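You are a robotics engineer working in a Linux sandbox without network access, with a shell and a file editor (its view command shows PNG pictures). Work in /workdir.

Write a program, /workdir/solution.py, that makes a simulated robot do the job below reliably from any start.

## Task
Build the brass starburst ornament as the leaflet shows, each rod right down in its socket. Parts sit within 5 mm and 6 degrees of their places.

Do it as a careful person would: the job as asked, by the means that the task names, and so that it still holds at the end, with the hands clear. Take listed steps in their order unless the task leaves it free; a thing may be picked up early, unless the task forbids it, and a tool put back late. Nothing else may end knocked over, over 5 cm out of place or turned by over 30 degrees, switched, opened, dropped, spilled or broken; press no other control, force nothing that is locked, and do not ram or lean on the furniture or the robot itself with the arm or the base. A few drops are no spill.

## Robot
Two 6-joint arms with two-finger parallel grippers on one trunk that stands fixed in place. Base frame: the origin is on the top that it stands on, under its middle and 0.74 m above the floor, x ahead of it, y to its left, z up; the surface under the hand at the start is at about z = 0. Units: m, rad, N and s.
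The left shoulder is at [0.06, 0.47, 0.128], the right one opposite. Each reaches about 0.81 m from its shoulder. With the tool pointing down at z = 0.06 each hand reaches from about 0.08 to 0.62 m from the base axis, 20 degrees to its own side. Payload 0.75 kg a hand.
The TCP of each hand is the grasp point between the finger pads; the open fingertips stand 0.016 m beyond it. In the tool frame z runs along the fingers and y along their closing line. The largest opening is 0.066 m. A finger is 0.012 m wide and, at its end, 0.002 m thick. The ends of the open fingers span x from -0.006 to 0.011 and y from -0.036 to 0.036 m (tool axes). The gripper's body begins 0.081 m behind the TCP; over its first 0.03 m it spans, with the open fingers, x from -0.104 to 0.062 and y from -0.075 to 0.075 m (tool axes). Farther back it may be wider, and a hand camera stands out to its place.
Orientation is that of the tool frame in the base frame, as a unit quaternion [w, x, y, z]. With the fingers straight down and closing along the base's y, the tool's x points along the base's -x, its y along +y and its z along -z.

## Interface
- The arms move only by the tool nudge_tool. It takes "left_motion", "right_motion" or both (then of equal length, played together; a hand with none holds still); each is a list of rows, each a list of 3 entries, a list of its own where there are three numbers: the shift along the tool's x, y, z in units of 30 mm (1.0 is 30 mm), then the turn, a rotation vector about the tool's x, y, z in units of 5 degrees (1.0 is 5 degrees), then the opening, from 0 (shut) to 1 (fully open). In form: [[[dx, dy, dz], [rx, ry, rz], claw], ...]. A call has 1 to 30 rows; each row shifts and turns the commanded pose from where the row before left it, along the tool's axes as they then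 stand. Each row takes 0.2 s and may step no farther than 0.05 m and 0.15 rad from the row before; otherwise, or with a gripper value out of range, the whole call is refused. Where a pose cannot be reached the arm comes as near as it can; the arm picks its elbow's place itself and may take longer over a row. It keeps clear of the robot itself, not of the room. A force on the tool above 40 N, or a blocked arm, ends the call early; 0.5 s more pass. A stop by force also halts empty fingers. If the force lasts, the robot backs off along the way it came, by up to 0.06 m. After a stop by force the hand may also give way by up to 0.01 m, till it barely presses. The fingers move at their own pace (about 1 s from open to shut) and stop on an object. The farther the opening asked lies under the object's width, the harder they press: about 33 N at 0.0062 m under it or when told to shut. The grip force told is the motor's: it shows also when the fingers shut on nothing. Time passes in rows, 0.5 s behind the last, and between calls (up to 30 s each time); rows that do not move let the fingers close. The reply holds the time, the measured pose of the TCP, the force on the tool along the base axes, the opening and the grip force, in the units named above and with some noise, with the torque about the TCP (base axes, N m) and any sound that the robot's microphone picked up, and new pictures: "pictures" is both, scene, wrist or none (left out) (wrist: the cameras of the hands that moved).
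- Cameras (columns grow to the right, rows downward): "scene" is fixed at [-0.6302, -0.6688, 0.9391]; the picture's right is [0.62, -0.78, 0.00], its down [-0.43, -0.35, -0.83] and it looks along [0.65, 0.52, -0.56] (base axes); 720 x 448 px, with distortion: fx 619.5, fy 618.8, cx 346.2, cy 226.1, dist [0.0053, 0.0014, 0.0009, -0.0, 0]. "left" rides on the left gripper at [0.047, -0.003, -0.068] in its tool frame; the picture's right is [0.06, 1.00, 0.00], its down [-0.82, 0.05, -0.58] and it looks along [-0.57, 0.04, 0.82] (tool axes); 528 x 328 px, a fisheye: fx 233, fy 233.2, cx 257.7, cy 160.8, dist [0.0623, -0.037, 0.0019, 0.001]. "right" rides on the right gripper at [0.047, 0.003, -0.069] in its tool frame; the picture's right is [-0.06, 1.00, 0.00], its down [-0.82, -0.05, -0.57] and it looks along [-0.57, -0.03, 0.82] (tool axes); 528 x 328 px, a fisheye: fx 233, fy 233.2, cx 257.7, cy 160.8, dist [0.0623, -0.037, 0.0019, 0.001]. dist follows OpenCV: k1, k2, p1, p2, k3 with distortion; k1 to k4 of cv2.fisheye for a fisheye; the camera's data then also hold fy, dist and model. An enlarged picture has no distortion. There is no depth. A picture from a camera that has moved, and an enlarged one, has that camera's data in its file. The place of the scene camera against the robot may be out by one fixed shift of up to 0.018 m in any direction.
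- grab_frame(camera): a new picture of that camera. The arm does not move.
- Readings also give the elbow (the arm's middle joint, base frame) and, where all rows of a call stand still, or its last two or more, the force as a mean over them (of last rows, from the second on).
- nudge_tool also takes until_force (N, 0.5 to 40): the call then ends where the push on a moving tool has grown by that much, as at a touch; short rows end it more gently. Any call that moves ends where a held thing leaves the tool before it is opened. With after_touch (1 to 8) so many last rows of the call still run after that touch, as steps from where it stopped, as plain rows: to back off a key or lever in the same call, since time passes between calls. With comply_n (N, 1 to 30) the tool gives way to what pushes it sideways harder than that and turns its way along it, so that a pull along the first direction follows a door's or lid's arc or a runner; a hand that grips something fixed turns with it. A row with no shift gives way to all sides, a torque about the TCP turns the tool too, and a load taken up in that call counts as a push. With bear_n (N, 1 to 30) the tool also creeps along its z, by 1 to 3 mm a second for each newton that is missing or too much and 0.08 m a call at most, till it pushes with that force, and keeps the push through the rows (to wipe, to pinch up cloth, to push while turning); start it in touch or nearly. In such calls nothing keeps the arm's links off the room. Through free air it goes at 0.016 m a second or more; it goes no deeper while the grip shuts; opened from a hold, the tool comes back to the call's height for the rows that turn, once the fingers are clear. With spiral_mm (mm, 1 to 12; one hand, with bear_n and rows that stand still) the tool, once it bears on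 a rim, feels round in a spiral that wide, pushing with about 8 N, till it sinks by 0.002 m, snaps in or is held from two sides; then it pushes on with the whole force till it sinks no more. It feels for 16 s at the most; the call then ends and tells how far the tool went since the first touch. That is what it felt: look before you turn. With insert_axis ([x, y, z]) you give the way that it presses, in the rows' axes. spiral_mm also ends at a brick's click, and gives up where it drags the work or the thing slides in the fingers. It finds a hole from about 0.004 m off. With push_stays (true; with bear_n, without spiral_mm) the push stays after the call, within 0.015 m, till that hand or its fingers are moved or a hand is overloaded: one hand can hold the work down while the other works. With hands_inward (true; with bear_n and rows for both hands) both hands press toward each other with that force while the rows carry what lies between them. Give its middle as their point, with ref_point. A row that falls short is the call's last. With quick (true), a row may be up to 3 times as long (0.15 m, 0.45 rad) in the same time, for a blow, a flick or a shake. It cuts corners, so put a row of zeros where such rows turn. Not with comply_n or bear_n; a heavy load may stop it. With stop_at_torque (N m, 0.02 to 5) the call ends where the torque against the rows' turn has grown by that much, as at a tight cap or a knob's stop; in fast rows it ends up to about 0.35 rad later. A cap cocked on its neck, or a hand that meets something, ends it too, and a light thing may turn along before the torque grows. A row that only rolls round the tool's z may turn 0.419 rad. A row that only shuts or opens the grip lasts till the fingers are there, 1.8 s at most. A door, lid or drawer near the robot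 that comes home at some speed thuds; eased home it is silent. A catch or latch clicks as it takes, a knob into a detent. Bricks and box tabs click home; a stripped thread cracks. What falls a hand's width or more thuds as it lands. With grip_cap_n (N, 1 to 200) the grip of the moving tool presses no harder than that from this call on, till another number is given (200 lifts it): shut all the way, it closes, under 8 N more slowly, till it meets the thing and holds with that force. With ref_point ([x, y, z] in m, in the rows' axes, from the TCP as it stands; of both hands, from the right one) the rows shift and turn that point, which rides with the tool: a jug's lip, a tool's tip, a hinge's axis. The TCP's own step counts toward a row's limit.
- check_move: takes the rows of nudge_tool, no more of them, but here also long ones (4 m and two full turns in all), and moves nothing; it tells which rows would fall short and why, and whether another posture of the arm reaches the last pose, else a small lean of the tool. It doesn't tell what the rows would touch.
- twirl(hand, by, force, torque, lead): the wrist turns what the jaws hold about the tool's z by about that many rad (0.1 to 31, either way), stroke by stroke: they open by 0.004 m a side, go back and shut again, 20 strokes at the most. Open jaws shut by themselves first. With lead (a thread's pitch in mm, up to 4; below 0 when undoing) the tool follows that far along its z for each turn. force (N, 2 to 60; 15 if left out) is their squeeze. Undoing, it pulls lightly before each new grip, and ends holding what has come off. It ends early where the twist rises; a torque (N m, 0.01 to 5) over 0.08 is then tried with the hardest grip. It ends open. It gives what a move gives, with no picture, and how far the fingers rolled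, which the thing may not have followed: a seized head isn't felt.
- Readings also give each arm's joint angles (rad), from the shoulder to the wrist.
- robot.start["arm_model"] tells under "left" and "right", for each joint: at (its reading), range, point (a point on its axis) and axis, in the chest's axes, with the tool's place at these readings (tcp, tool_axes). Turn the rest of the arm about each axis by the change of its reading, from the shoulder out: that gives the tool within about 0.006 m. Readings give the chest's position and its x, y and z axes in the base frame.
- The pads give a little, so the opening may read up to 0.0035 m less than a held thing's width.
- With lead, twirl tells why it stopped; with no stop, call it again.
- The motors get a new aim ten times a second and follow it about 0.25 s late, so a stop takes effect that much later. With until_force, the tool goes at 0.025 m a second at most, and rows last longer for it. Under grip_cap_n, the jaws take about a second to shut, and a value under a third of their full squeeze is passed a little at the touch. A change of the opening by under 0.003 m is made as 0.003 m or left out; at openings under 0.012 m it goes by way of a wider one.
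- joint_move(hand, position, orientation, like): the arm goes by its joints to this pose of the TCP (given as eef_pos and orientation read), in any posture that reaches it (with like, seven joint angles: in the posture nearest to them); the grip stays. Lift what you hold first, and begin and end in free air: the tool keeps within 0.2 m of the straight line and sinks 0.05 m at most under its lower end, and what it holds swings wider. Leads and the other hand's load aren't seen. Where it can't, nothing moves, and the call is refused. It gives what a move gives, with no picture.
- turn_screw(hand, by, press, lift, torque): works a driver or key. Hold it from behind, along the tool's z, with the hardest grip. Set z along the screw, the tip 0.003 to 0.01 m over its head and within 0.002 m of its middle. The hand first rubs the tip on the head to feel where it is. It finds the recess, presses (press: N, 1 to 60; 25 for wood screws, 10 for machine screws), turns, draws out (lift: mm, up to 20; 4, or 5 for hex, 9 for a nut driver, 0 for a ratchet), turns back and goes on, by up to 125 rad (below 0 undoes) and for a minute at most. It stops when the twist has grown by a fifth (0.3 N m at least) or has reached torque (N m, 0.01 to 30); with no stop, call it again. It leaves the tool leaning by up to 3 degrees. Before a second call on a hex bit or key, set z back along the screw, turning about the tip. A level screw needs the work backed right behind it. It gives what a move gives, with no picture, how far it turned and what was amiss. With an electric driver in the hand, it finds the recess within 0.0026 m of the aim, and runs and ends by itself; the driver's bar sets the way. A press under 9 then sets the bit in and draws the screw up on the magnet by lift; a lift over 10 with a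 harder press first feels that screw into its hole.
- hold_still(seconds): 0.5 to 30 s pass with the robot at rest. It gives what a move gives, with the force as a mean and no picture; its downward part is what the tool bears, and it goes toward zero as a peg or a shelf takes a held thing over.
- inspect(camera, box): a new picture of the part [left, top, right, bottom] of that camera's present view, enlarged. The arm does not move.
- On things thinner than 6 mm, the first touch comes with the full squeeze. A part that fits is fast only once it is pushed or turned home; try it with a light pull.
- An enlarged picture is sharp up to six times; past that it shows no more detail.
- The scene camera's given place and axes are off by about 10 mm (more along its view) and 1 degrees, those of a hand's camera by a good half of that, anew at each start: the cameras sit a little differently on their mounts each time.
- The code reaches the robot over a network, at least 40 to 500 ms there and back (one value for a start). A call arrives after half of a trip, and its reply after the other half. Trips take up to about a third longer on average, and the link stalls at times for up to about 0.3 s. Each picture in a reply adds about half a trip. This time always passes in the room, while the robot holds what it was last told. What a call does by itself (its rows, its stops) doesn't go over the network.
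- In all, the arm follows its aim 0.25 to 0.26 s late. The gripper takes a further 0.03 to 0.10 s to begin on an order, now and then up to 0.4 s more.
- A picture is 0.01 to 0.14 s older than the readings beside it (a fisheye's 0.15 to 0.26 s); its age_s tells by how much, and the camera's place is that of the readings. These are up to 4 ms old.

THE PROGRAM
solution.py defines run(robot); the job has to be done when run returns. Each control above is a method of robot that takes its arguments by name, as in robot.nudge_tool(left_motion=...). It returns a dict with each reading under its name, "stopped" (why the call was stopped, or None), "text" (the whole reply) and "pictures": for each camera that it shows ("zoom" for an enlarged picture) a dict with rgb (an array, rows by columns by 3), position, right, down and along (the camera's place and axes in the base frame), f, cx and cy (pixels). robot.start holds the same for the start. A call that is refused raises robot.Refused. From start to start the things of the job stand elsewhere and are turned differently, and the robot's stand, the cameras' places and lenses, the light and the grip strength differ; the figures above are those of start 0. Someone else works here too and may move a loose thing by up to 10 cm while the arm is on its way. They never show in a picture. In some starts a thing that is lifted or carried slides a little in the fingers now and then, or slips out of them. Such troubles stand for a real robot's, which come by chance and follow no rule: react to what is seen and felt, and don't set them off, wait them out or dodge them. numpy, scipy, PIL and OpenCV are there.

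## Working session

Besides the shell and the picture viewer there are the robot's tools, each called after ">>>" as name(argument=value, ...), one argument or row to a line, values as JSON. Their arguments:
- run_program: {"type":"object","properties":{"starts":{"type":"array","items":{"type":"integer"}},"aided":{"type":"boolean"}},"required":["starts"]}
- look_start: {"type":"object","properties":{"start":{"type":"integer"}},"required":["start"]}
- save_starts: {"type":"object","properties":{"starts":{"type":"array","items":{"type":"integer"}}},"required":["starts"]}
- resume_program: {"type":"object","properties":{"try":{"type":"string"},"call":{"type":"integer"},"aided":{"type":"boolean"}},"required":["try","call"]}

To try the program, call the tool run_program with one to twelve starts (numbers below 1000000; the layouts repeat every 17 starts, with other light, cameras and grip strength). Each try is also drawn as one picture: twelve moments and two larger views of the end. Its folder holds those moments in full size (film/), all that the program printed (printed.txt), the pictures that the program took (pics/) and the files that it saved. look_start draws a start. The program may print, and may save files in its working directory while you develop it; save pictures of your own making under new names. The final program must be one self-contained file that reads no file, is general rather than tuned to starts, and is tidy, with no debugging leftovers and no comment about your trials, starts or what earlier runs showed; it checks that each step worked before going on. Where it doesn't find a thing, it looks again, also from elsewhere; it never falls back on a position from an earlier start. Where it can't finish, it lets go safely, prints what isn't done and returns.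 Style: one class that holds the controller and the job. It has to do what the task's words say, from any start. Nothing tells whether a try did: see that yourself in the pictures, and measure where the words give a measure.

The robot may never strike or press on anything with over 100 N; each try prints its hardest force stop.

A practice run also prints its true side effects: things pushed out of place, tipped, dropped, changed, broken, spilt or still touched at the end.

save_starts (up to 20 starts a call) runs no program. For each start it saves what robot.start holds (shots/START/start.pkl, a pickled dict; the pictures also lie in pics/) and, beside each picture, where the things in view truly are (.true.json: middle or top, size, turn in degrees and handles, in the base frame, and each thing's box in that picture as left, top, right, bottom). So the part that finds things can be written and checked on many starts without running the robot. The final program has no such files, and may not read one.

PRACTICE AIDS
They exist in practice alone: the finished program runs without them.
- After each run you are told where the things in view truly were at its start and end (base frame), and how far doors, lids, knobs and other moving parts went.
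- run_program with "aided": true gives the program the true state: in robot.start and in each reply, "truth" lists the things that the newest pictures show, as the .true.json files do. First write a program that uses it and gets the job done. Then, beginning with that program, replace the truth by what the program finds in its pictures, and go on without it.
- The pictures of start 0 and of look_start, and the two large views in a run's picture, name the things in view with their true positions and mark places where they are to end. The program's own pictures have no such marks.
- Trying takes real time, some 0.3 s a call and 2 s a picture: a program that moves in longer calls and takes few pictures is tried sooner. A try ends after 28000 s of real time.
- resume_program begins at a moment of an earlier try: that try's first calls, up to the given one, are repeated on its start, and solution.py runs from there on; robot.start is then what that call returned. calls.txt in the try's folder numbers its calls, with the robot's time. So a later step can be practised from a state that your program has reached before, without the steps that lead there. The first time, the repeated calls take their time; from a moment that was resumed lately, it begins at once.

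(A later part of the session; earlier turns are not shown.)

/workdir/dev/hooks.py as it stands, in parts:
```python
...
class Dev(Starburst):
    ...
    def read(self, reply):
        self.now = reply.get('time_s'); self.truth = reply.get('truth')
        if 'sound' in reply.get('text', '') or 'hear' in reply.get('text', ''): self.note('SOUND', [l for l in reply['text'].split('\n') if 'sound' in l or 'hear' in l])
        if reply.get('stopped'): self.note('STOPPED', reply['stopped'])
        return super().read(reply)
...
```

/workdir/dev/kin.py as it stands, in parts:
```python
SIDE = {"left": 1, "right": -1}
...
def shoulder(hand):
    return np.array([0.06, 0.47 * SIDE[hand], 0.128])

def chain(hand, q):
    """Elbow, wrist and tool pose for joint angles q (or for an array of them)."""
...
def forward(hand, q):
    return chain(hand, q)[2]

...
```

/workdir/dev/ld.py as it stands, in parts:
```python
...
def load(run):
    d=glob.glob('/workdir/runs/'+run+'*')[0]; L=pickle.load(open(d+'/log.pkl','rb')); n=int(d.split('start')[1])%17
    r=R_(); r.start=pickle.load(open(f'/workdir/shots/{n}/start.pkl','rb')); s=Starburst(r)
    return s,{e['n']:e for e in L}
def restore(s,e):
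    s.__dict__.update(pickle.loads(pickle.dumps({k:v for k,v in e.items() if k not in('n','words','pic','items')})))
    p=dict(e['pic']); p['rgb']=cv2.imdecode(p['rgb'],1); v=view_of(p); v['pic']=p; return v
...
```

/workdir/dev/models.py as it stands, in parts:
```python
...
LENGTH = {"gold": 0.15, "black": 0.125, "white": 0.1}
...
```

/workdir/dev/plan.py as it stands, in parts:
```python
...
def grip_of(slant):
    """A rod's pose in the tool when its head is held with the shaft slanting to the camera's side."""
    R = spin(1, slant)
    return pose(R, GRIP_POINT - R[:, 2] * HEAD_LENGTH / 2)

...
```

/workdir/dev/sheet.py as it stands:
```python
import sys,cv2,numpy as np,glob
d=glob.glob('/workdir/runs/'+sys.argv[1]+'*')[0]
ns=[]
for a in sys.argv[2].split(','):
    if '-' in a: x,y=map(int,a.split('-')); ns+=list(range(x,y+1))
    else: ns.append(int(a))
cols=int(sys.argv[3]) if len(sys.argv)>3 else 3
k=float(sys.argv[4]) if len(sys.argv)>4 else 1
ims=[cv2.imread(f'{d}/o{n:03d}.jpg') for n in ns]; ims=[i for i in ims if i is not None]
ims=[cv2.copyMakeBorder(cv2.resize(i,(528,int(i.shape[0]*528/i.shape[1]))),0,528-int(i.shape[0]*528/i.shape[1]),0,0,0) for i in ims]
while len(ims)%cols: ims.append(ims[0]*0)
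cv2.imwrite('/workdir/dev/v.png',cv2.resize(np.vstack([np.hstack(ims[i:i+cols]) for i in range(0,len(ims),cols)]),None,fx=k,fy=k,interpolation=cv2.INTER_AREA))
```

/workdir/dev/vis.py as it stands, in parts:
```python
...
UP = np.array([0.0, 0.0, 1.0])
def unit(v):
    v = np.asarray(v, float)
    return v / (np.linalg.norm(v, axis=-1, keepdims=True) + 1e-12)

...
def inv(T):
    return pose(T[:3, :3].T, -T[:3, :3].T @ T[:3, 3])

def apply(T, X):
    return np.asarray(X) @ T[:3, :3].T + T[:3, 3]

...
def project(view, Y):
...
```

```bash
cd /workdir; echo S16; sed -n '/PICK right/,$p' runs/012_start16/notes.txt | cut -c1-200 | head -32; echo S10; grep -n "" runs/012_start10/notes.txt | sed -n '/^[0-9]*:49[0-9]/,$p' | cut -d: -f2- | cut -c1-220 | head -50; echo S7; tail -22 runs/012_start7/notes.txt | cut -c1-200 | head -12
```

```text
S16
302  PICK right black [ 0.29 -0.34  0.13] 32.0 0.0248 0.0494
307 #56 pick 0.9 [ 0.48  0.04 -3.77] [-0.81 -0.07] black [-0.04 -1.1 ]
309 #57 pick 0.72 [ 0.32 -0.26 -0.53] [-1.11 -0.23] black [-0.04 -1.26]
314  left 0.57
318 #58 held 0.75 4.76 [2.69 0.05 2.48] [-17.11   2.  ] tipmove [-93.26   3.35  11.55] 0.0133
318  INSERT right 3 321.48 -0.0168 0.0284
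318  gate 0.85 0.0043 0.0437 [260.51  62.84] 0.05
329 #59 stand right 0.72 [0.66 0.38 0.78] [-0.26  0.41 -0.03]
329 #60 held 0.58 1.74 [ 2.39 -0.39  3.02] [-17.23   2.3 ] tipmove [-0.54  0.16  0.45] 0.0133
329 #61 held 0.61 1.77 [ 7.8  -0.55  1.74] [ 5.02 -0.57] tipmove [48.62 -5.71  3.93] 0.0133
329  TROUBLE a pose is out of reach
329  INSERT right 3 15433309.51 -0.0708 0.0536
329  gate 1.01 0.0086 0.0332 [188.93  46.21] 0.0556
339 #62 stand right 0.7 [-0.77 -0.72 -0.19] [0.33 0.23 0.31]
339 #63 held 0.52 1.43 [ 7.96 -0.51  2.4 ] [-0.72  0.18] tipmove [-11.24   1.52   1.1 ] 0.0133
339 #64 held 0 0 [ 7.8  -0.55  1.74] [ 5.02 -0.57] tipmove [ 0. -0.  0.] 0.0133
339  TROUBLE a pose is out of reach
339  INSERT right 3 8402030.31 -0.0677 0.0472
339  gate 1.35 0.0104 0.0323 [274.64 108.02] 0.0722
349 #65 stand right 0.78 [ 1.01 -1.42  1.22] [-0.31  0.25  0.1 ]
349 #66 held 0.48 1.46 [ 7.37 -0.33  2.35] [-6.4  -0.65] tipmove [-11.86  -1.46  -0.76] 0.0133
349 #67 held 1.08 3.92 [ 5.47 -0.79 -1.27] [8.92 6.53] tipmove [16.6  12.34 -5.79] 0.0133
349  TROUBLE a pose is out of reach
349  INSERT right 3 104027.52 -0.0458 0.0316
349  gate 0.88 0.0042 0.0924 [207.51  84.3 ] 0.0937
357 #68 stand right 0.77 [-0.4  -0.37  0.96] [0.3  0.61 0.27]
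357 #69 held 1.16 5.79 [ 5.26 -0.74 -1.12] [9.03 6.26] tipmove [ 0.02 -0.49  0.18] 0.0133
357  TROUBLE a pose is out of reach
357  INSERT right 3 105140.69 -0.0458 0.0314
357  gate 0.94 0.0039 0.0715 [271.82  83.1 ] 0.0531
359 #70 stand right 0.79 [-0.26 -0.96  1.05] [0.11 0.52 0.28]
359 #71 held 1.12 3.82 [ 5.09 -0.71 -0.96] [9.14 6.2 ] tipmove [ 0.05 -0.09  0.14] 0.0133
S10
497 #91 pick 0.97 [-2.17 -1.77  1.23] [-0.33 -0.04] black [-0.08 -0.64]
499 #92 pick 0.96 [ 0.76  0.51 -0.41] [-0.44 -0.29] black [-0.08 -0.9 ]
503  left 0.6
507 #93 held 1.22 17.34 [3.26 0.07 2.68] [36.47 -0.44] tipmove [-1.4   0.06  0.94] 0.0138
507  INSERT right 12 4.91 0.0153 0.0205
507  gate 0.38 0.0078 0.058 [327.11  40.15] 0.073
519 #94 stand right 0.75 [-0.86 -0.52 -0.2 ] [0.15 0.34 0.11]
519 #95 held 1.32 13.39 [3.31 0.08 2.77] [36.55 -0.44] tipmove [0.15 0.01 0.02] 0.0138
521 #96 stand right 0.68 [-1.47  1.38 -0.99] [ 0.3   0.03 -0.18]
521 #97 confirm 0.89 [(3.8, 0.3), (1.1, -15.65), (1.1, -16.4), (1.0, -11.0)] [ 0.01 -0.13  0.02]
536  feed [0.9, 0.2, 5.3] [-1.5, -2.5, 0.2] [-2.0, -4.8, -9.0] 3.89
538  INSERT right 12 4.88 0.0157 0.0206
538  gate 0.42 0.0284 0.0485 [233.51  59.48] 0.0506
540 #98 stand right 0.7 [-0.44 -0.38  0.12] [0.21 0.43 0.08]
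540 #99 held 1.24 3.72 [ 3.52 -0.12  2.52] [33.31  1.99] tipmove [-3.92  3.71  2.54] 0.0138
543 #100 stand right 0.81 [-1.02  0.81 -0.62] [ 0.25  0.08 -0.38]
543 #101 confirm 0.83 [(5.6, 0.04), (1.7, 2.43), (1.1, -4.41)] [-0.01 -0.45  0.02]
564  feed [-0.9, -3.8, 1.4] [-0.2, -3.7, 0.3] [-0.8, -4.2, 0.3] 8.14
565  INSERT right 12 7.43 0.0057 0.0192
565  gate 0.4 0.0173 0.0369 [272.94  79.77] 0.0562
567 #102 stand right 0.73 [-0.45 -0.28  0.01] [0.07 0.33 0.06]
567 #103 held 0.76 4.04 [ 3.26 -0.92  3.11] [8.38 2.88] tipmove [-36.16   1.03  14.19] 0.0135
567 #104 held 0.83 3.09 [ 3.33 -0.57  3.18] [9.24 4.33] tipmove [-34.77   3.63  13.92] 0.0135
567  TROUBLE a pose is out of reach
567  INSERT right 12 22252506.81 -0.0726 0.0225
567  gate 0.99 0.0064 0.0746 [190.34 111.25] 0.0922
573 #105 stand right 0.77 [ 0.85 -0.89  0.5 ] [ 0.    0.4  -0.08]
573 #106 held 1.27 5.36 [ 5.53 -0.63  0.15] [3.38 6.24] tipmove [-6.83  2.88 -2.3 ] 0.0135
573  TROUBLE a pose is out of reach
573  INSERT right 12 89887192.46 -0.0796 0.0272
573  gate 0.82 0.0048 0.0434 [173.49  85.54] 0.0795
576 #107 stand right 0.72 [ 1.21  0.81 -0.43] [0.23 0.85 0.18]
576 #108 held 1.29 2.74 [ 5.52 -0.58  0.04] [3.45 5.6 ] tipmove [ 0.08 -0.94 -0.01] 0.0135
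576  TROUBLE a pose is out of reach
576  INSERT right 12 135384449.27 -0.0816 0.032
576  gate 0.95 0.0046 0.0565 [308.35 108.43] 0.0545
579 #109 stand right 0.71 [ 1.31 -0.51 -0.  ] [ 0.3   0.72 -0.  ]
579 #110 held 1.13 9.29 [ 5.65 -0.54 -0.14] [3.37 5.56] tipmove [ 0.01 -0.01 -0.17] 0.0135
579  TROUBLE a pose is out of reach
579  INSERT right 12 141108915.34 -0.0818 0.027
579  gate 0.98 0.0078 0.074 [175.5   90.35] 0.0954
582 #111 stand right 0.71 [-0.23  0.32  0.43] [0.22 0.9  0.29]
582 #112 held 1.37 5.17 [ 5.52 -0.58  0.07] [3.44 5.46] tipmove [-0.01 -0.2   0.22] 0.0135
582  TROUBLE a pose is out of reach
Traceback (most recent call last):
  File "solution.py", line 1224, in run
    try: experiment(job)
         ~~~~~~~~~~^^^^^
  File "solution.py", line 1227, in experiment
    def experiment(s): s.build()
S7
300  left 0.56
305 #36 held 1.11 20.24 [3.23 0.02 5.93] [-0.81  0.32] tipmove [-1.73 -0.03  0.6 ] 0.0133
305  INSERT left 2 0.0246 0.0861 0.0363
305  gate 0.15 0.0808 0.0343 [310.24  56.27] 0.0523
310  SOUND ['heard: thud']
310  STOPPED stopped in row 13 (left hand): the held thing left the tool; the commanded pose is now the measured one
310  TROUBLE the arm was stopped on its way: stopped in row 13 (left hand): the held thing left the tool; the commanded pose is now the measured one
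310 #37 LOST
Traceback (most recent call last):
  File "solution.py", line 1224, in run
    try: experiment(job)
         ~~~~~~~~~~^^^^^
```

View /workdir/runs/012_start5/film.png

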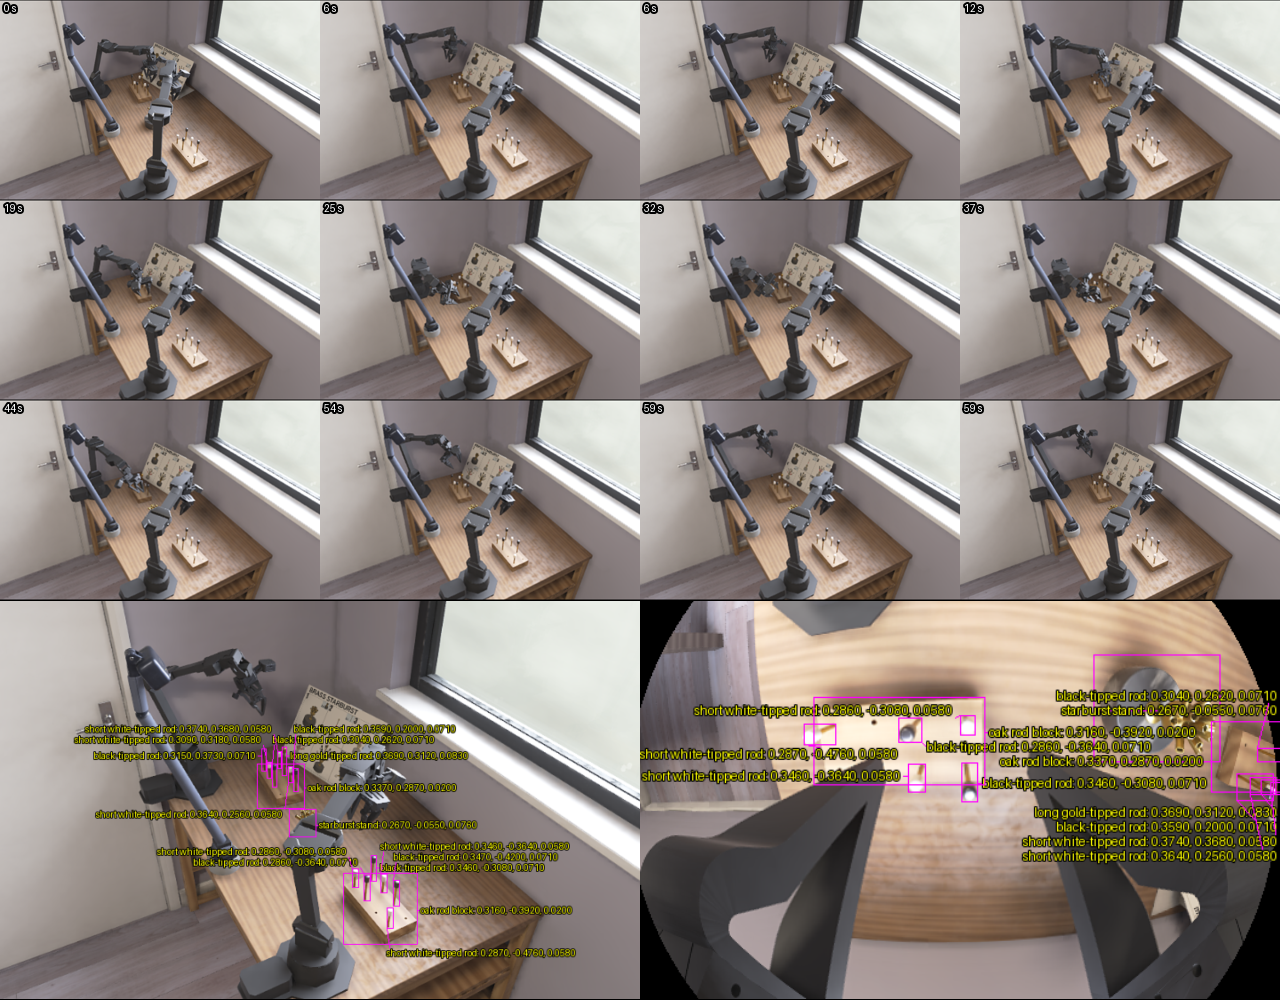

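```bash
cd /workdir/dev; cat room.py | head -30; cat > t.py <<'EOF'
exec(open('/workdir/dev/ld.py').read())
for run in sorted(glob.glob('/workdir/runs/01[12]_*')):
    M=pickle.load(open(run+'/moves.pkl','rb'))
    o=[]
    for h in SIDE:
        Q=np.vstack([m[3] for m in M if m[1]==h]); E=chain(h,Q)[0]; A=np.array([m[4] for m in M if m[1]==h]); EA=chain(h,A)[0]
        o.append(f"{h} cmd |y|max {abs(E[:,1]).max():.3f} reached {abs(EA[:,1]).max():.3f} xmin {E[:,0].min():.3f} q1min {Q[:,1].min():.2f}")
    print(run.split('/')[-1],*o)
    if run.endswith(('012_start5','012_start15','012_start1')):
        for m in M[-2:]: print('   ',round(m[0]),m[1],m[-1],m[4],chain(m[1],m[4])[0]*1000,chain(m[1],m[4])[1]*1000,m[5])
EOF
python3 t.py; tail -30 ../runs/012_start1/notes.txt | head -14 | cut -c1-180
```

```text
from lib import *
from scipy.optimize import least_squares
np.set_printoptions(precision=3)
S={s:pickle.load(open(f'../shots/{s}/start.pkl','rb'))['pictures']['scene'] for s in range(17)}
def ray(s,u): p=S[s]; return p['position'],unit(cam(p)[:3,:3]@[(u[0]-p['cx'])/p['f'],(u[1]-p['cy'])/p['fy'],1])
def tri(o):
    A=np.zeros((3,3));b=np.zeros(3)
    for s,u in o: c,d=ray(s,u); P=np.eye(3)-np.outer(d,d); A+=P; b+=P@c
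    return np.linalg.solve(A,b)
def onz(s,u,z=0): c,d=ray(s,u); return c+d*(z-c[2])/d[2]
print('mast bottom',tri([(0,(287,328)),(12,(287,290)),(5,(250,279)),(13,(146,300)),(15,(295,368))]))
print('mast top',tri([(0,(183,128)),(12,(208,140)),(5,(160,126)),(9,(118,105))]))
print('table back', [(s,onz(s,u)) for s,u in((0,(675,292)),(12,(622,315)),(11,(695,356)),(15,(637,182)),(2,(680,296)),(7,(700,266)),(9,(652,275)),(4,(675,98)))])
for s,a,b,c in((11,(322,212),(367,63),(380,178)),(2,(347,242),(423,100),(425,205)),(8,(338,222),(392,80),(397,182))):
    A=onz(s,a); o,d=ray(s,b); print('leaflet',s,A,onz(s,b,.265),onz(s,c))
for s,u in((11,(352,37)),(2,(401,35)),(0,(367,80)),(12,(402,100))): print('sill',s,[onz(s,u,z) for z in(.15,.2,.25,.3)])
X=[];Y=[]
for s in(3,9):
    L=pickle.load(open(f'../runs/006_start{s}/log.pkl','rb'))
    for h in SIDE:
        M=[l for l in L if l[0]=='move' and l[1]==h]
        qc=np.array([backward(h,l[2])[0] for l in M]); qm=np.array([joints(l[3],h) for l in M]); e,w,T=chain(h,qm)
        r=lambda p:np.linalg.norm((p-shoulder(h))[:,:2],axis=1); tip=w+.08*T[:,:3,2]
        X.append(np.c_[np.diff(qm,axis=0),r(tip)[1:],(r(tip)-r(e))[1:]]); Y.append((qc-qm)[1:]*1000)
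X=np.vstack(X);Y=np.vstack(Y)
for j in range(6):
    for nm,m in(('small',(abs(X[:,j])>.0015)&(abs(X[:,j])<.03)),('big',abs(X[:,j])>.03)):
        A=np.c_[np.ones(m.sum()),np.sign(X[m,j]),X[m,6]-.45]; o=least_squares(lambda x:A@x-Y[m,j],np.zeros(3),loss='soft_l1'); print(j,nm,m.sum(),o.x.round(1),np.median(abs(o.fun)).round(1)*1.48)
011_start11 left cmd |y|max 0.574 reached 0.571 xmin -0.047 q1min -0.64 right cmd |y|max 0.555 reached 0.551 xmin -0.046 q1min -0.57
011_start4 left cmd |y|max 0.521 reached 0.516 xmin -0.104 q1min -0.77 right cmd |y|max 0.507 reached 0.495 xmin -0.011 q1min -0.46
011_start6 left cmd |y|max 0.561 reached 0.559 xmin -0.058 q1min -0.65 right cmd |y|max 0.560 reached 0.520 xmin -0.093 q1min -0.81
011_start9 left cmd |y|max 0.512 reached 0.501 xmin -0.010 q1min -0.43 right cmd |y|max 0.535 reached 0.516 xmin -0.055 q1min -0.62
012_start1 left cmd |y|max 0.606 reached 0.572 xmin 0.016 q1min -0.67 right cmd |y|max 0.518 reached 0.493 xmin 0.003 q1min -0.41
    746 left travel [ 1.3  -0.55  2.26 -0.72  0.93  0.55] [ 31.38 571.92 415.  ] [111.65 286.06 372.08] [-0.7  0.8 -1.5]
    748 left travel [ 1.3  -0.55  2.26 -0.72  0.96  0.58] [ 31.77 571.68 415.12] [111.24 285.47 373.1 ] [-0.4  0.8 -1.6]
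012_start10 left cmd |y|max 0.576 reached 0.573 xmin 0.012 q1min -0.59 right cmd |y|max 0.489 reached 0.486 xmin -0.036 q1min -0.54
012_start12 left cmd |y|max 0.568 reached 0.566 xmin -0.050 q1min -0.66 right cmd |y|max 0.559 reached 0.539 xmin -0.050 q1min -0.65
012_start14 left cmd |y|max 0.568 reached 0.566 xmin -0.043 q1min -0.58 right cmd |y|max 0.506 reached 0.502 xmin -0.027 q1min -0.49
012_start15 left cmd |y|max 0.568 reached 0.525 xmin 0.015 q1min -0.55 right cmd |y|max 0.470 reached 0.468 xmin 0.060 q1min -0.20
    64 left travel [ 0.86 -0.38  1.56 -0.25  1.68  0.8 ] [ 23.68 512.23 428.79] [204.88 301.57 541.87] [-1.2  0.7 -2.6]
    66 left travel [ 0.93 -0.42  1.66 -0.41  1.61  0.91] [ 19.15 524.65 426.19] [189.25 297.11 522.59] [ 1.6 -0.1  2. ]
012_start16 left cmd |y|max 0.568 reached 0.565 xmin -0.128 q1min -0.89 right cmd |y|max 0.573 reached 0.571 xmin -0.037 q1min -0.68
012_start5 left cmd |y|max 0.567 reached 0.517 xmin 0.014 q1min -0.55 right cmd |y|max 0.470 reached 0.468 xmin 0.060 q1min -0.20
    58 left travel [ 0.86 -0.39  1.58 -0.26  1.72  0.84] [ 21.67 514.41 428.22] [203.72 303.47 539.39] [ 0.2  1.1 -1.1]
    59 left travel [ 0.87 -0.4   1.6  -0.28  1.7   0.86] [ 20.01 517.3  427.56] [200.77 303.49 535.34] [-0.6  0.7 -1.6]
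012_start7 left cmd |y|max 0.570 reached 0.568 xmin 0.012 q1min -0.56 right cmd |y|max 0.524 reached 0.520 xmin 0.041 q1min -0.37
744  STOPPED stopped in row 3 (left hand): the arm was blocked (upper arm on something outside); the commanded pose is now the measured one
744  TROUBLE the arm was stopped on its way: stopped in row 3 (left hand): the arm was blocked (upper arm on something outside); the commanded pose is now the measured one
744  INSERT left 8 0.19 0.0228 0.0343
744  gate 0.32 0.0181 0.0304 [362.17  60.25] 0.1
746  STOPPED stopped in row 4 (left hand): the arm was blocked (upper arm on something outside); the commanded pose is now the measured one
746  TROUBLE the arm was stopped on its way: stopped in row 4 (left hand): the arm was blocked (upper arm on something outside); the commanded pose is now the measured one
746  INSERT left 8 0.19 0.0228 0.0343
746  gate 0.3 0.0331 0.0377 [330.13  78.9 ] 0.072
748  STOPPED stopped in row 4 (left hand): the arm was blocked (upper arm on something outside); the commanded pose is now the measured one
748  TROUBLE the arm was stopped on its way: stopped in row 4 (left hand): the arm was blocked (upper arm on something outside); the commanded pose is now the measured one
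Traceback (most recent call last):
  File "solution.py", line 1224, in run
    try: experiment(job)
         ~~~~~~~~~~^^^^^
```

```bash
cd /workdir; python3 dev/sheet.py 012_start16 56-58,60,61,63,67,69 4 0.9; grep -n -B3 -A26 "^36[0-9]  PICK\|^35[0-9]  PICK" runs/012_start1/notes.txt | cut -d- -f2- | cut -c1-210 | head -50
```

```text
(no output)
```

View /workdir/dev/v.png

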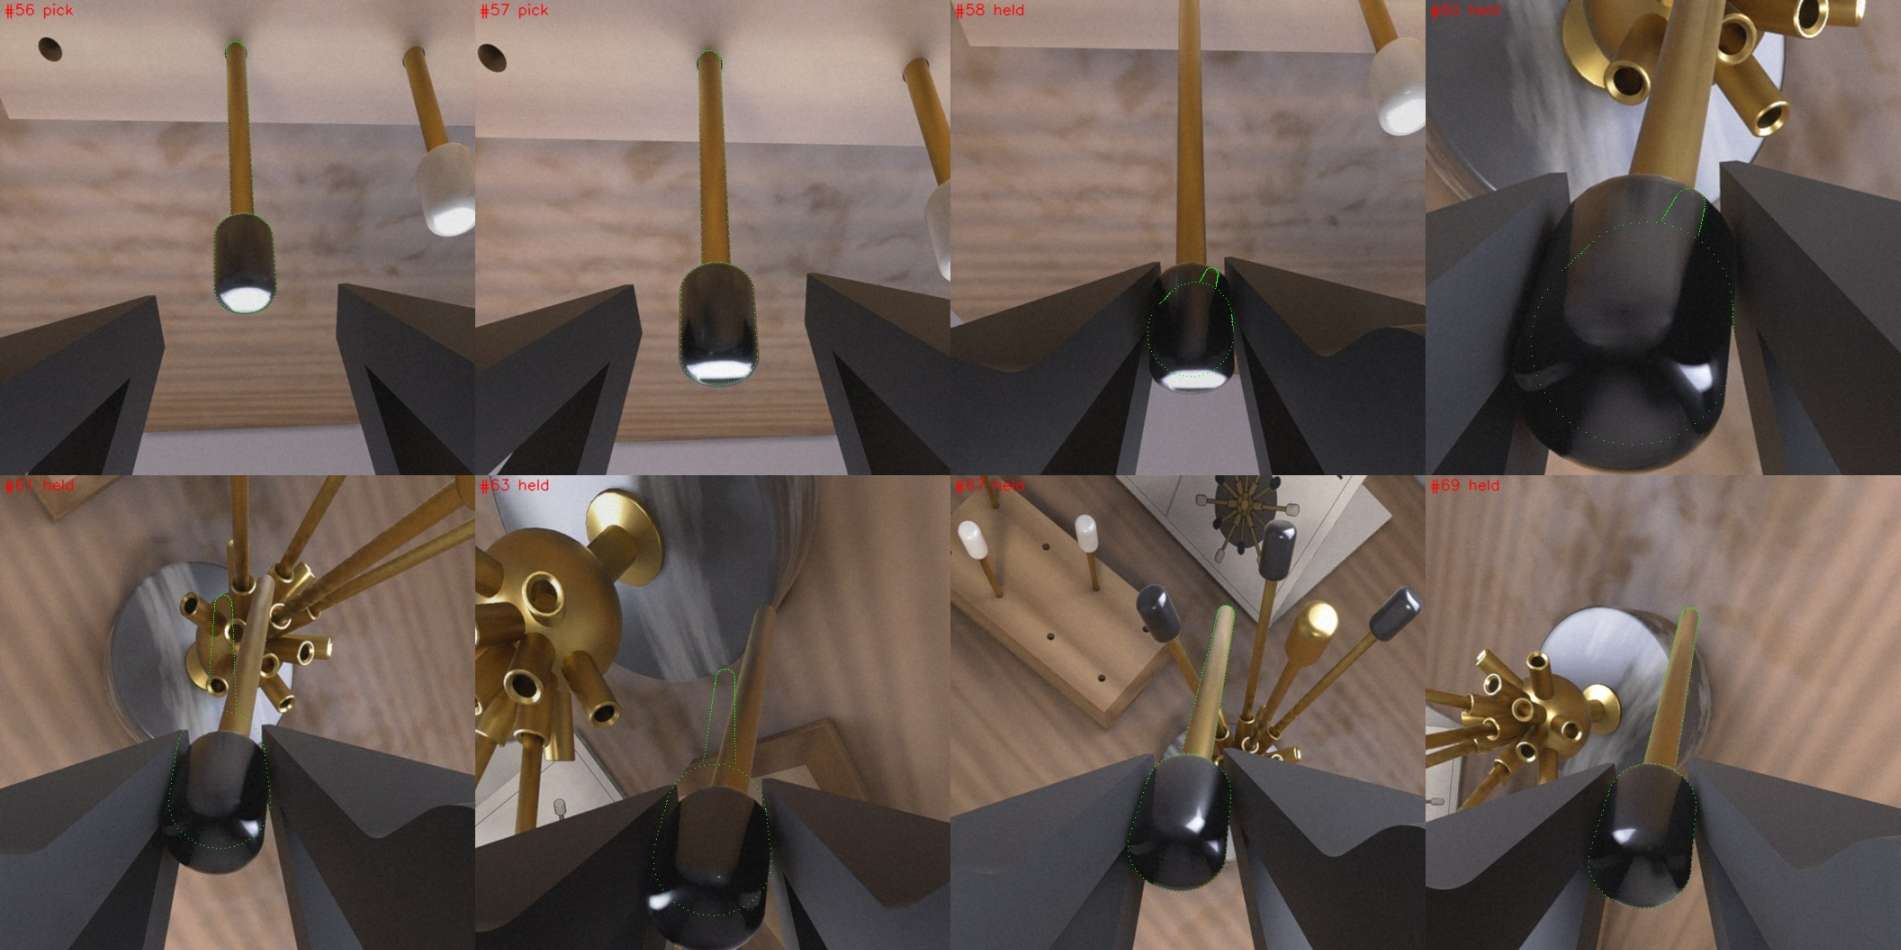

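```bash
cd /workdir/dev; cat > t.py <<'EOF'
exec(open('/workdir/dev/ld.py').read())
run,t0,t1=sys.argv[1],float(sys.argv[2]),float(sys.argv[3])
M=pickle.load(open(f'/workdir/runs/{run}/moves.pkl','rb'))
tip=np.array([float(a) for a in sys.argv[4].split(',')])
ref=None
for m in M:
    if t0<=m[0]<=t1:
        p=apply(forward(m[1],m[4]),tip)*1000; ref=p if ref is None else ref
        print(round(m[0],1),m[-1],'dq',np.round((m[4]-m[2])*1000,1),'cmd-q',np.round((m[3][-1]-m[4])*1000,1),'tip',np.round(p-ref,1),'F',m[5])
print(m[4])
EOF
python3 t.py 012_start10 521 537 .056,0,.074; grep -n "" ../runs/012_start1/notes.txt | awk -F: '{print $2}' | awk '$1>=335 && $1<=480' | cut -c1-200
```

```text
522.1 settle dq [  1.6 -15.   52.2   2.8 -25.6 -22. ] cmd-q [  9.  -32.  -16.6  10.   -2.8  -1.5] tip [0. 0. 0.] F [6.9 5.  0. ]
523.0 settle dq [  0.1 -14.4   5.2   9.   -4.4  -2. ] cmd-q [  5.  -22.5 -40.4   3.3   7.1  10.9] tip [-0.7  1.5  8.2] F [ 5.4  5.7 -0.6]
523.9 settle dq [ 7.6 -1.4 13.2 -2.4 -0.2 -4. ] cmd-q [  6.4 -25.8 -19.8   1.1   1.2   0.1] tip [-5.9  1.4  4.5] F [4.2 3.  0.2]
524.7 settle dq [ 0.6  0.2  1.1  0.1 -7.  -1. ] cmd-q [ -5.3 -23.2 -35.8   2.4   8.5   6.7] tip [-5.   2.8  4. ] F [4.7 3.2 0.5]
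525.6 settle dq [-1.3 -1.8  5.3  0.4 -0.3 -2. ] cmd-q [ -6.7 -22.7 -41.2   1.7  13.8  11.5] tip [-4.9  2.   3.5] F [5.4 5.  0.1]
526.4 settle dq [-2.1 -0.1 -6.8 -4.1 12.4  3. ] cmd-q [ -6.6 -15.4 -34.4   4.9   5.2  11.3] tip [-4.9 -0.7  4.9] F [-0.2 -1.4 -1.5]
527.2 settle dq [-0.2 -0.  -0.2  0.  -2.3  0. ] cmd-q [ -7.2 -14.5 -34.2   9.3   1.8   8.5] tip [-4.4 -0.2  4.9] F [ 0.2  0.6 -0.2]
528.1 settle dq [-0.8  0.6 -1.5 -0.   0.3  0. ] cmd-q [ -7.  -14.7 -32.6  10.9   0.2   8.7] tip [-3.9 -0.3  5.1] F [-2.5 -1.6 -1.1]
528.9 settle dq [-0.5 -0.5  1.8  9.  -4.9 -1. ] cmd-q [ -5.3 -16.3 -34.5   3.4   3.7  10. ] tip [-3.8  1.5  6.7] F [2.8 3.7 0.1]
529.7 settle dq [ 0.1 -0.2  3.1 -3.  -2.7  0. ] cmd-q [ -4.4 -14.  -37.6  -0.5  10.6  12.8] tip [-3.4  1.3  5.2] F [4.6 3.  0.7]
530.6 settle dq [-0.   0.1  4.1 -2.   0.1  0. ] cmd-q [ -4.8 -13.  -41.7   0.1  12.9  13.6] tip [-3.7  0.5  3.6] F [ 1.6  2.1 -0.5]
531.4 settle dq [-0.9  0.2 -0.4 -0.   6.3  0. ] cmd-q [ -4.  -13.  -41.2   0.9   8.9  14.4] tip [-4.3 -0.9  3.7] F [-0.9 -0.9 -0.8]
532.3 settle dq [-0.1 -0.3 -0.   0.   0.2  0. ] cmd-q [ -1.6 -13.1 -41.2   0.5   5.   15.1] tip [-4.3 -0.9  3.9] F [-1.9 -1.5 -0.8]
533.1 settle dq [-0.1 -0.7  0.6 -0.2 -2.1  0. ] cmd-q [ -1.  -10.8 -41.8   0.2   6.1  15.9] tip [-3.8 -0.6  4. ] F [ 1.4  0.4 -1.2]
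534.2 settle dq [ 0.1  0.1  1.2 -0.1 -1.8 -2. ] cmd-q [ -0.5  -7.4 -43.1   0.2   9.7  18.7] tip [-3.6 -0.4  3.5] F [-1.4 -0.8  0.1]
535.0 settle dq [-0.1 -0.   0.  -0.   2.1  2. ] cmd-q [ -0.3  -7.2 -43.1   0.   10.   17.7] tip [-4.1 -0.9  3.6] F [-0.2  0.9  0. ]
536.3 glide dq [  7.7 -14.9  53.5   5.2 -23.  -20. ] cmd-q [  3.8 -19.7 -38.9   1.1   9.6   8.5] tip [-10.4  -0.5  -3.5] F [5.1 3.6 1.1]
[ 0.73  0.85  0.64  0.86  2.04 -1.64]
335 #54 held 0.83 12.5 [6.33 0.9  1.92] [-16.66  -0.08] tipmove [-64.84   1.29   0.29] 0.0133
335  INSERT right 6 1.34 0.0253 0.0339
335  gate 0.2 0.0281 0.0556 [210.77  71.88] 0.0667
345 #55 stand right 0.76 [-0.04  0.83  0.38] [-0.19  0.01 -0.12]
345 #56 held 0.6 2.01 [7.26 0.83 0.33] [-17.29   0.59] tipmove [-0.28  1.25 -1.96] 0.0133
345 #57 held 0 0 [6.33 0.9  1.92] [-16.66  -0.08] tipmove [-0. -0.  0.] 0.0133
347 #58 stand right 0.67 [0.72 0.91 0.55] [-0.02 -0.4   0.01]
347 #59 confirm 0.31 [(6.4, 0.29)] [ 0.03 -0.23  0.05]
368  feed [-0.6, -6.6, 7.5] [-0.1, -5.8, 4.6] [-0.8, -6.8, -5.9] 2.64
369  INSERT right 6 1.39 0.0265 0.0335
369  gate 0.21 0.0258 0.0541 [184.82  96.64] 0.0812
370 #60 stand right 0.76 [ 0.42  0.1  -0.15] [-0.23 -0.15  0.06]
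370 #61 held 0.72 3.46 [7.67 0.62 0.38] [-17.03   0.35] tipmove [ 0.9  -0.45  0.16] 0.0134
370 #62 held 0.77 1.65 [7.96 0.73 0.05] [-17.3   0.9] tipmove [ 0.66  0.75 -0.35] 0.0134
373 #63 stand right 0.71 [0.71 1.02 0.36] [ 0.02 -0.33  0.13]
373 #64 confirm 0.26 [(1.5, 0.3)] [-0.05 -0.22 -0.03]
373  INSERT right 6 1.39 0.0263 0.0337
373  gate 0.19 0.0262 0.04 [213.94  75.78] 0.0577
375 #65 stand right 0.74 [0.1  0.31 0.09] [-0.21  0.07  0.14]
375 #66 held 0.88 4.46 [7.06 0.61 1.48] [-16.85   0.51] tipmove [ 0.01 -0.68  1.73] 0.0134
375 #67 held 0.91 3.67 [ 9.14  0.59 -0.74] [7.77 0.13] tipmove [50.56 -1.44  3.37] 0.0134
375  TROUBLE a pose is out of reach
375  INSERT right 6 281.14 -0.0162 0.0242
375  gate 0.85 0.0046 0.0745 [333.94  73.93] 0.0924
385 #68 stand right 0.72 [-0.45 -0.2   0.07] [ 0.71  0.16 -0.34]
385 #69 held 0.77 2.26 [ 5.95 -0.01  6.73] [15.69  0.84] tipmove [12.22  0.8   4.26] 0.0133
385 #70 held 0.89 3.87 [ 5.81 -0.04  6.96] [15.76  0.84] tipmove [12.21  0.77  4.45] 0.0133
388 #71 stand right 0.76 [-0.47 -0.69 -0.23] [ 0.76 -0.14 -0.26]
388 #72 confirm 0.65 [(4.4, -0.06), (2.1, 4.49), (1.6, -7.8), (1.3, -32.75)] [0.   0.09 0.02]
406  feed [-0.4, -1.3, 6.2] [-0.5, 0.2, 2.5] [1.2, -0.8, -1.4] [1.5, -0.1, -3.3] [0.7, -0.6, -14.5] [0.8, -0.1, -20.9] [1.6, 0.1, -22.0] 5.03
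406 #73 entry [(9.0, -32.3), (4.8, 2.09), (2.4, 0.94), (2.2, -12.75)]
409 #74 seated 0.82 [1.28 4.94 0.14]
409  PICK right black [ 0.38 -0.25  0.13] 0.0 0.0285 0.0758
415 #75 pick 0.82 [-0.79 -1.25 -1.68] [ 0.02 -0.01] black [-0.14 -0.93]
417 #76 pick 0.82 [-0.06 -0.06  0.01] [0.01 0.01] black [-0.08 -1.23]
421  left 0.25
426 #77 held 1.17 25.06 [3.24 0.06 2.81] [-0.95 -0.08] tipmove [-1.47  0.16 -0.79] 0.0133
426  INSERT right 5 0.0276 0.0824 0.0355
426  gate 0.17 0.0849 0.0344 [197.73  92.61] 0.0643
430 #78 stand right 0.72 [-0.58 -0.78  0.68] [ 0.7  -0.08 -0.09]
430 #79 held 1.31 10.66 [3.3  0.05 2.54] [-1.03 -0.07] tipmove [-0.09  0.01 -0.27] 0.0133
432 #80 stand right 0.76 [-0.45 -1.39 -0.19] [ 0.49 -0.15 -0.  ]
432 #81 confirm 0.76 [(7.8, -0.02), (1.3, -11.47), (1.3, 2.68)] [ 0.03 -0.07 -0.02]
439  feed [0.0, 0.8, 4.5] [0.2, -0.6, 3.6] [1.0, -0.3, -1.2] [1.5, -0.2, -2.2] 1.65
440  INSERT right 5 0.0288 0.0827 0.0353
440  gate 0.22 0.0771 0.0458 [297.86  59.66] 0.0527
442 #82 stand right 0.77 [-0.03 -1.19 -0.34] [ 0.46 -0.15 -0.15]
442 #83 held 1.22 6.88 [3.28 0.07 2.54] [-0.63 -0.15] tipmove [ 0.75 -0.06  0.04] 0.0133
444 #84 stand right 0.77 [-0.2  -0.56  0.03] [ 0.5  -0.08 -0.08]
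444 #85 confirm 0.77 [(5.7, -0.02), (2.2, 2.78), (2.1, -11.07), (1.6, -11.82)] [ 0.02 -0.05 -0.01]
450  feed [0.1, -0.0, 6.1] [0.3, 0.2, 4.1] [1.3, 0.3, -0.6] [0.4, 0.2, -2.9] 0.57
451  INSERT right 5 0.0258 0.0843 0.0355
451  gate 0.19 0.0804 0.0328 [294.88  50.23] 0.0502
453 #86 stand right 0.77 [-0.37 -0.98 -0.27] [ 0.46 -0.05 -0.05]
453 #87 held 1.18 7.16 [3.28 0.07 2.51] [-0.82 -0.18] tipmove [-0.4  -0.01 -0.03] 0.0133
454 #88 stand right 0.76 [-0.76 -0.62 -0.85] [ 0.36  0.05 -0.12]
454 #89 confirm 0.81 [(4.9, -11.28), (3.2, -0.08), (2.3, 4.07), (1.7, 5.42)] [ 0.02  0.13 -0.01]
460  feed [0.4, 1.1, 5.1] [0.1, -0.2, 3.0] [-0.2, -0.0, -2.4] [0.2, -0.4, -2.6] -0.4
462  INSERT right 5 0.027 0.0838 0.0354
462  gate 0.25 0.0795 0.0471 [298.97  63.41] 0.0523
463 #90 stand right 0.76 [-0.16 -0.97 -0.03] [ 0.39 -0.08 -0.1 ]
463 #91 held 1.2 7.8 [3.31 0.07 2.56] [-1.04 -0.15] tipmove [-0.44 -0.07  0.06] 0.0133
465 #92 stand right 0.75 [-0.08 -0.59  0.21] [ 0.42 -0.09 -0.03]
465 #93 confirm 0.73 [(8.0, -0.06), (2.4, -11.61), (1.6, 2.14), (1.2, 4.34)] [-0.    0.06 -0.04]
478  feed [0.1, 0.7, 5.7] [0.2, -0.4, 1.7] [-0.6, 0.4, -1.3] [-0.6, 0.1, -3.5] [-0.9, -0.0, -9.1] [-2.6, 0.5, -16.7] [-1.0, 0.3, -21.9] 1.4
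478 #94 entry [(3.8, -0.86), (3.2, 0.39), (1.4, 10.44), (1.2, 11.09)]
```

```bash
cd /workdir/dev; cat plantest.py; cat > t.py <<'EOF'
exec(open('/workdir/dev/ld.py').read())
from scipy.optimize import least_squares
X=[];Y=[];W=[]
for run in sorted(glob.glob('/workdir/runs/01[12]_*')):
    for m in pickle.load(open(run+'/moves.pkl','rb')):
        if m[-1] not in('settle','travel','glide'): continue
        h=m[1]; q=m[4]; e,w,T=chain(h,q); hd=unit((w-shoulder(h))*[1,1,0]); z=T[:3,2]
        c=m[3]; last=(c[-1]-c[-2]) if len(c)>1 else q-m[2]
        fore=unit(w-e); ax4=np.cross(fore,z); 
        X.append(np.r_[q-m[2],(e-shoulder(h))@hd,(w-e)@hd,z@hd,np.cross(z,-UP)@fore*-SIDE[h],np.cross(z,-UP)@unit(ax4),np.linalg.norm(w-shoulder(h)),m[-1]=='settle',q[4]]); Y.append((c[-1]-q)*1000); W.append(run.split('start')[1]+h[0])
X=np.array(X);Y=np.array(Y);W=np.array(W)
S=(X[:,12]>0)
for j in range(6):
    m=S&(abs(X[:,j])>.003)
    A=np.c_[np.ones(m.sum()),np.sign(X[m,j]),X[m,6:11]]
    o=least_squares(lambda x:A@x-Y[m,j],np.zeros(A.shape[1]),loss='soft_l1'); print(j,m.sum(),o.x.round(1),np.median(abs(o.fun)).round(1)*1.48)
    r=-o.fun
    print('   by span',[f'{np.median(r[(X[m,11]>a)&(X[m,11]<=b)]):.1f}/{np.std(r[(X[m,11]>a)&(X[m,11]<=b)]):.1f}' for a,b in zip([0,.45,.5,.54,.56,.575,.585],[.45,.5,.54,.56,.575,.585,.61])])
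    print('   by run',np.array([np.median(r[W[m]==w]) for w in sorted(set(W[m]))]).round(0))
EOF
python3 t.py 2>&1 | grep -v -i warn
```

```text
import pickle,json,glob,itertools,time
exec(''.join(open(f).read() for f in('vis.py','kin.py','models.py','plan.py','ctl.py')))
np.set_printoptions(precision=2,suppress=True,linewidth=220)
class R: pass
for n in range(17):
    r=R(); r.start=pickle.load(open(f'../shots/{n}/start.pkl','rb'))
    th={}
    for f in glob.glob(f'../shots/{n}/**/*.true.json',recursive=True):
        for t in json.load(open(f))['things']: th[t['name']]=t
    s=Starburst(r); st=th['starburst stand']; s.state[24:]=*st['centre'][:2],np.radians(st['yaw']); s.stand_known=True
    out=f'{n} {st["centre"][:2]} '; t0=time.time()
    for kind in LENGTH:
        ids=[i for i in range(13) if KINDS[i]==kind]; filled=set(range(ids[-1]+1))
        o={(h,i):s.approach(h,i,[grip_of(a) for a in SLANTS],filled-{i}) for h in SIDE for i in ids}
        best=min(itertools.combinations(ids,(len(ids)+1)//2),key=lambda L:sum(o['left' if i in L else 'right',i][0] for i in ids))
        ch=[o['left' if i in best else 'right',i] for i in ids]
        out+=' | '+' '.join(f'{np.degrees(np.arcsin(c[1][0,2])):.0f}' for c in ch)+f' sp{min(c[3] for c in ch)*1e3:.0f} gap{min(c[4] for c in ch)*1e3:.0f} hid{max(c[5] for c in ch):.1f}'
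    print(out,round(time.time()-t0,1), th.get('starburst leaflet',{}).get('centre'))
0 145 [ 11.6   6.   -1.6 -36.4  -3.2   1.6   5.3] 2.812
   by span ['0.0/4.2', '1.2/2.7', '-0.6/2.1', '-0.8/2.7', '-0.7/2.7', '0.2/1.8', '1.9/0.0']
   by run [ 2.  0.  2.  1. -6.  0.  1.  2.  1.  1. -1. -0. -1.  2. -0.  0.  2. -3.  2.]
1 254 [-17.8   9.3 -61.   17.4   1.   -0.5  -3.3] 5.032
   by span ['0.0/4.9', '2.5/4.5', '0.3/7.0', '-1.7/3.6', '-1.6/5.0', '-1.1/6.4', '17.7/4.2']
   by run [-2. 12. -1.  2.  2. -2. -4.  3. -3.  8.  6.  2. -1. -1. -2.  2. -4. -7. -2.]
2 415 [ 10.4   7.1   3.2 -65.6  -9.7  -0.7   4.4] 7.547999999999999
   by span ['-0.6/5.1', '-0.1/7.6', '0.8/6.3', '1.4/8.1', '0.7/8.8', '0.3/13.9', '-41.1/20.2']
   by run [ -1. -12.  -0.  -1.   2.   7.   3.  -5.   3.  -6.  -3.   1.  -3.   8.  -0.   6.   3.  -4.]
3 337 [  2.6   1.1  -1.7  -7.8   5.2 -10.3  -5.3] 3.7
   by span ['-0.5/5.7', '1.4/3.2', '1.0/2.9', '-1.4/2.7', '0.0/2.4', '0.8/3.5', '-3.6/2.4']
   by run [-3. -1. -2.  1.  3. -1.  0. -1. -1. -1.  2.  3. -1. -2.  2.  0. -1.  2. -3.]
4 552 [-13.8   0.4  -1.7  45.9   0.   -0.8  -5.1] 4.736
   by span ['0.2/5.2', '-0.3/4.9', '0.8/3.8', '-0.3/5.0', '-0.6/6.7', '-0.9/5.8', '12.3/8.6']
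   by run [-1.  3. -1. -3. -0. -6.  1. -0. -2.  4.  1.  3.  1.  1. -8. -2. -2.  2.  6.]
5 354 [-3.3  3.3  3.4 13.8 -1.7  2.2  3.1] 5.18
   by span ['0.8/7.6', '-1.5/4.6', '-1.2/4.0', '0.4/4.2', '-0.7/3.7', '0.6/6.7', '13.8/7.9']
   by run [ 1. -0.  7.  3. -8.  1. -3.  2.  2.  2. -0.  0. -0.  2. -3.  1.  2.  2.  4.]
```

```bash
cd /workdir/dev; sed -i "s/'plan.py','ctl.py'))/'plan.py','ctl.py','job.py'))/; s/for a in SLANTS\]/for a in np.radians({'gold':[0,6,12,18],'black':[0,6,12,18,22,25],'white':[0,6,12,18,24,28,31,34]}[kind])]/" plantest.py; python3 plantest.py 2>&1 | grep -v -i warn; cat > t.py <<'EOF'
exec(open('/workdir/dev/ld.py').read())
s,L=load('012_start10'); restore(s,L[97])
for k in LENGTH:
    print(k,[(a,int(project(s.lens['right'],apply(inv(s.mount['right'])@grip_of(np.radians(a)),UP*(LENGTH[k]+.012)))[1])) for a in (15,18,21,24,27,30,33,36,39)])
EOF
python3 t.py
```

```text
0 [0.221, 0.103]  | 0 sp27 gap103 hid0.0 | 12 0 12 6 0 0 sp19 gap28 hid0.0 | 0 0 31 0 0 0 sp15 gap23 hid0.0 0.5 None
1 [0.227, 0.057]  | 6 sp33 gap103 hid0.0 | 0 0 18 0 0 0 sp24 gap28 hid0.0 | 6 0 18 0 0 24 sp18 gap12 hid0.0 0.4 None
2 [0.173, 0.061]  | 6 sp37 gap103 hid0.0 | 0 6 0 0 0 0 sp31 gap27 hid0.0 | 0 24 0 6 24 0 sp17 gap15 hid0.0 0.4 [0.476, 0.362, 0.133]
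3 [0.266, -0.022]  | 18 sp2 gap103 hid0.0 | 0 0 18 6 0 0 sp17 gap23 hid0.0 | 0 0 24 0 0 0 sp18 gap26 hid0.0 0.5 None
4 [0.28, 0.086]  | 6 sp34 gap103 hid0.0 | 0 12 0 18 12 0 sp24 gap26 hid0.0 | 0 0 0 34 0 0 sp16 gap22 hid0.0 0.5 None
5 [0.267, -0.055]  | 18 sp-23 gap103 hid0.0 | 6 0 12 0 0 22 sp26 gap24 hid0.0 | 0 0 0 0 0 18 sp26 gap28 hid0.0 0.5 None
6 [0.274, 0.08]  | 6 sp33 gap103 hid0.0 | 6 0 18 6 0 0 sp15 gap28 hid0.0 | 0 0 34 0 6 18 sp10 gap20 hid0.0 0.5 [0.527, 0.397, 0.133]
7 [0.163, -0.003]  | 12 sp21 gap103 hid0.0 | 0 6 0 0 0 0 sp25 gap27 hid0.0 | 6 0 12 34 0 0 sp21 gap-8 hid0.0 0.5 None
8 [0.22, 0.094]  | 0 sp26 gap103 hid0.0 | 0 0 12 0 0 25 sp6 gap26 hid0.0 | 12 0 6 0 0 34 sp24 gap14 hid0.0 0.5 [0.47, 0.394, 0.133]
9 [0.199, 0.012]  | 12 sp25 gap103 hid0.0 | 0 0 0 0 18 0 sp26 gap27 hid0.0 | 0 24 12 0 6 0 sp23 gap16 hid0.0 0.5 None
10 [0.257, 0.084]  | 6 sp36 gap103 hid0.0 | 0 0 6 0 18 6 sp20 gap27 hid0.0 | 0 0 0 0 34 0 sp12 gap20 hid0.0 0.5 [0.57, 0.399, 0.133]
11 [0.131, 0.044]  | 6 sp36 gap103 hid0.0 | 6 0 0 18 0 0 sp30 gap23 hid0.0 | 0 6 6 34 6 0 sp20 gap10 hid0.0 0.5 [0.434, 0.367, 0.133]
12 [0.279, 0.096]  | 6 sp36 gap103 hid0.0 | 0 25 6 0 0 6 sp21 gap27 hid0.0 | 0 34 0 6 18 0 sp18 gap18 hid0.0 0.5 None
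13 [0.284, 0.097]  | 6 sp35 gap103 hid0.0 | 0 6 25 0 0 25 sp-0 gap24 hid0.0 | 6 6 12 0 0 0 sp17 gap27 hid0.0 0.5 [0.56, 0.4, 0.133]
14 [0.268, -0.011]  | 18 sp9 gap103 hid0.0 | 0 0 25 0 0 0 sp12 gap22 hid0.0 | 0 12 0 0 0 0 sp16 gap29 hid0.0 0.5 None
15 [0.302, 0.04]  | 18 sp33 gap103 hid0.0 | 0 0 0 18 18 0 sp24 gap26 hid0.0 | 0 0 0 34 0 6 sp-10 gap18 hid0.0 0.5 None
16 [0.295, 0.102]  | 6 sp35 gap103 hid0.0 | 25 0 6 22 0 0 sp2 gap24 hid0.0 | 0 6 18 12 0 0 sp24 gap29 hid0.0 0.5 None
gold [(15, 25), (18, 17), (21, 9), (24, 0), (27, -7), (30, -16), (33, -24), (36, -33), (39, -42)]
black [(15, 35), (18, 27), (21, 19), (24, 12), (27, 4), (30, -3), (33, -11), (36, -19), (39, -26)]
white [(15, 46), (18, 40), (21, 33), (24, 26), (27, 19), (30, 12), (33, 6), (36, 0), (39, -7)]
```

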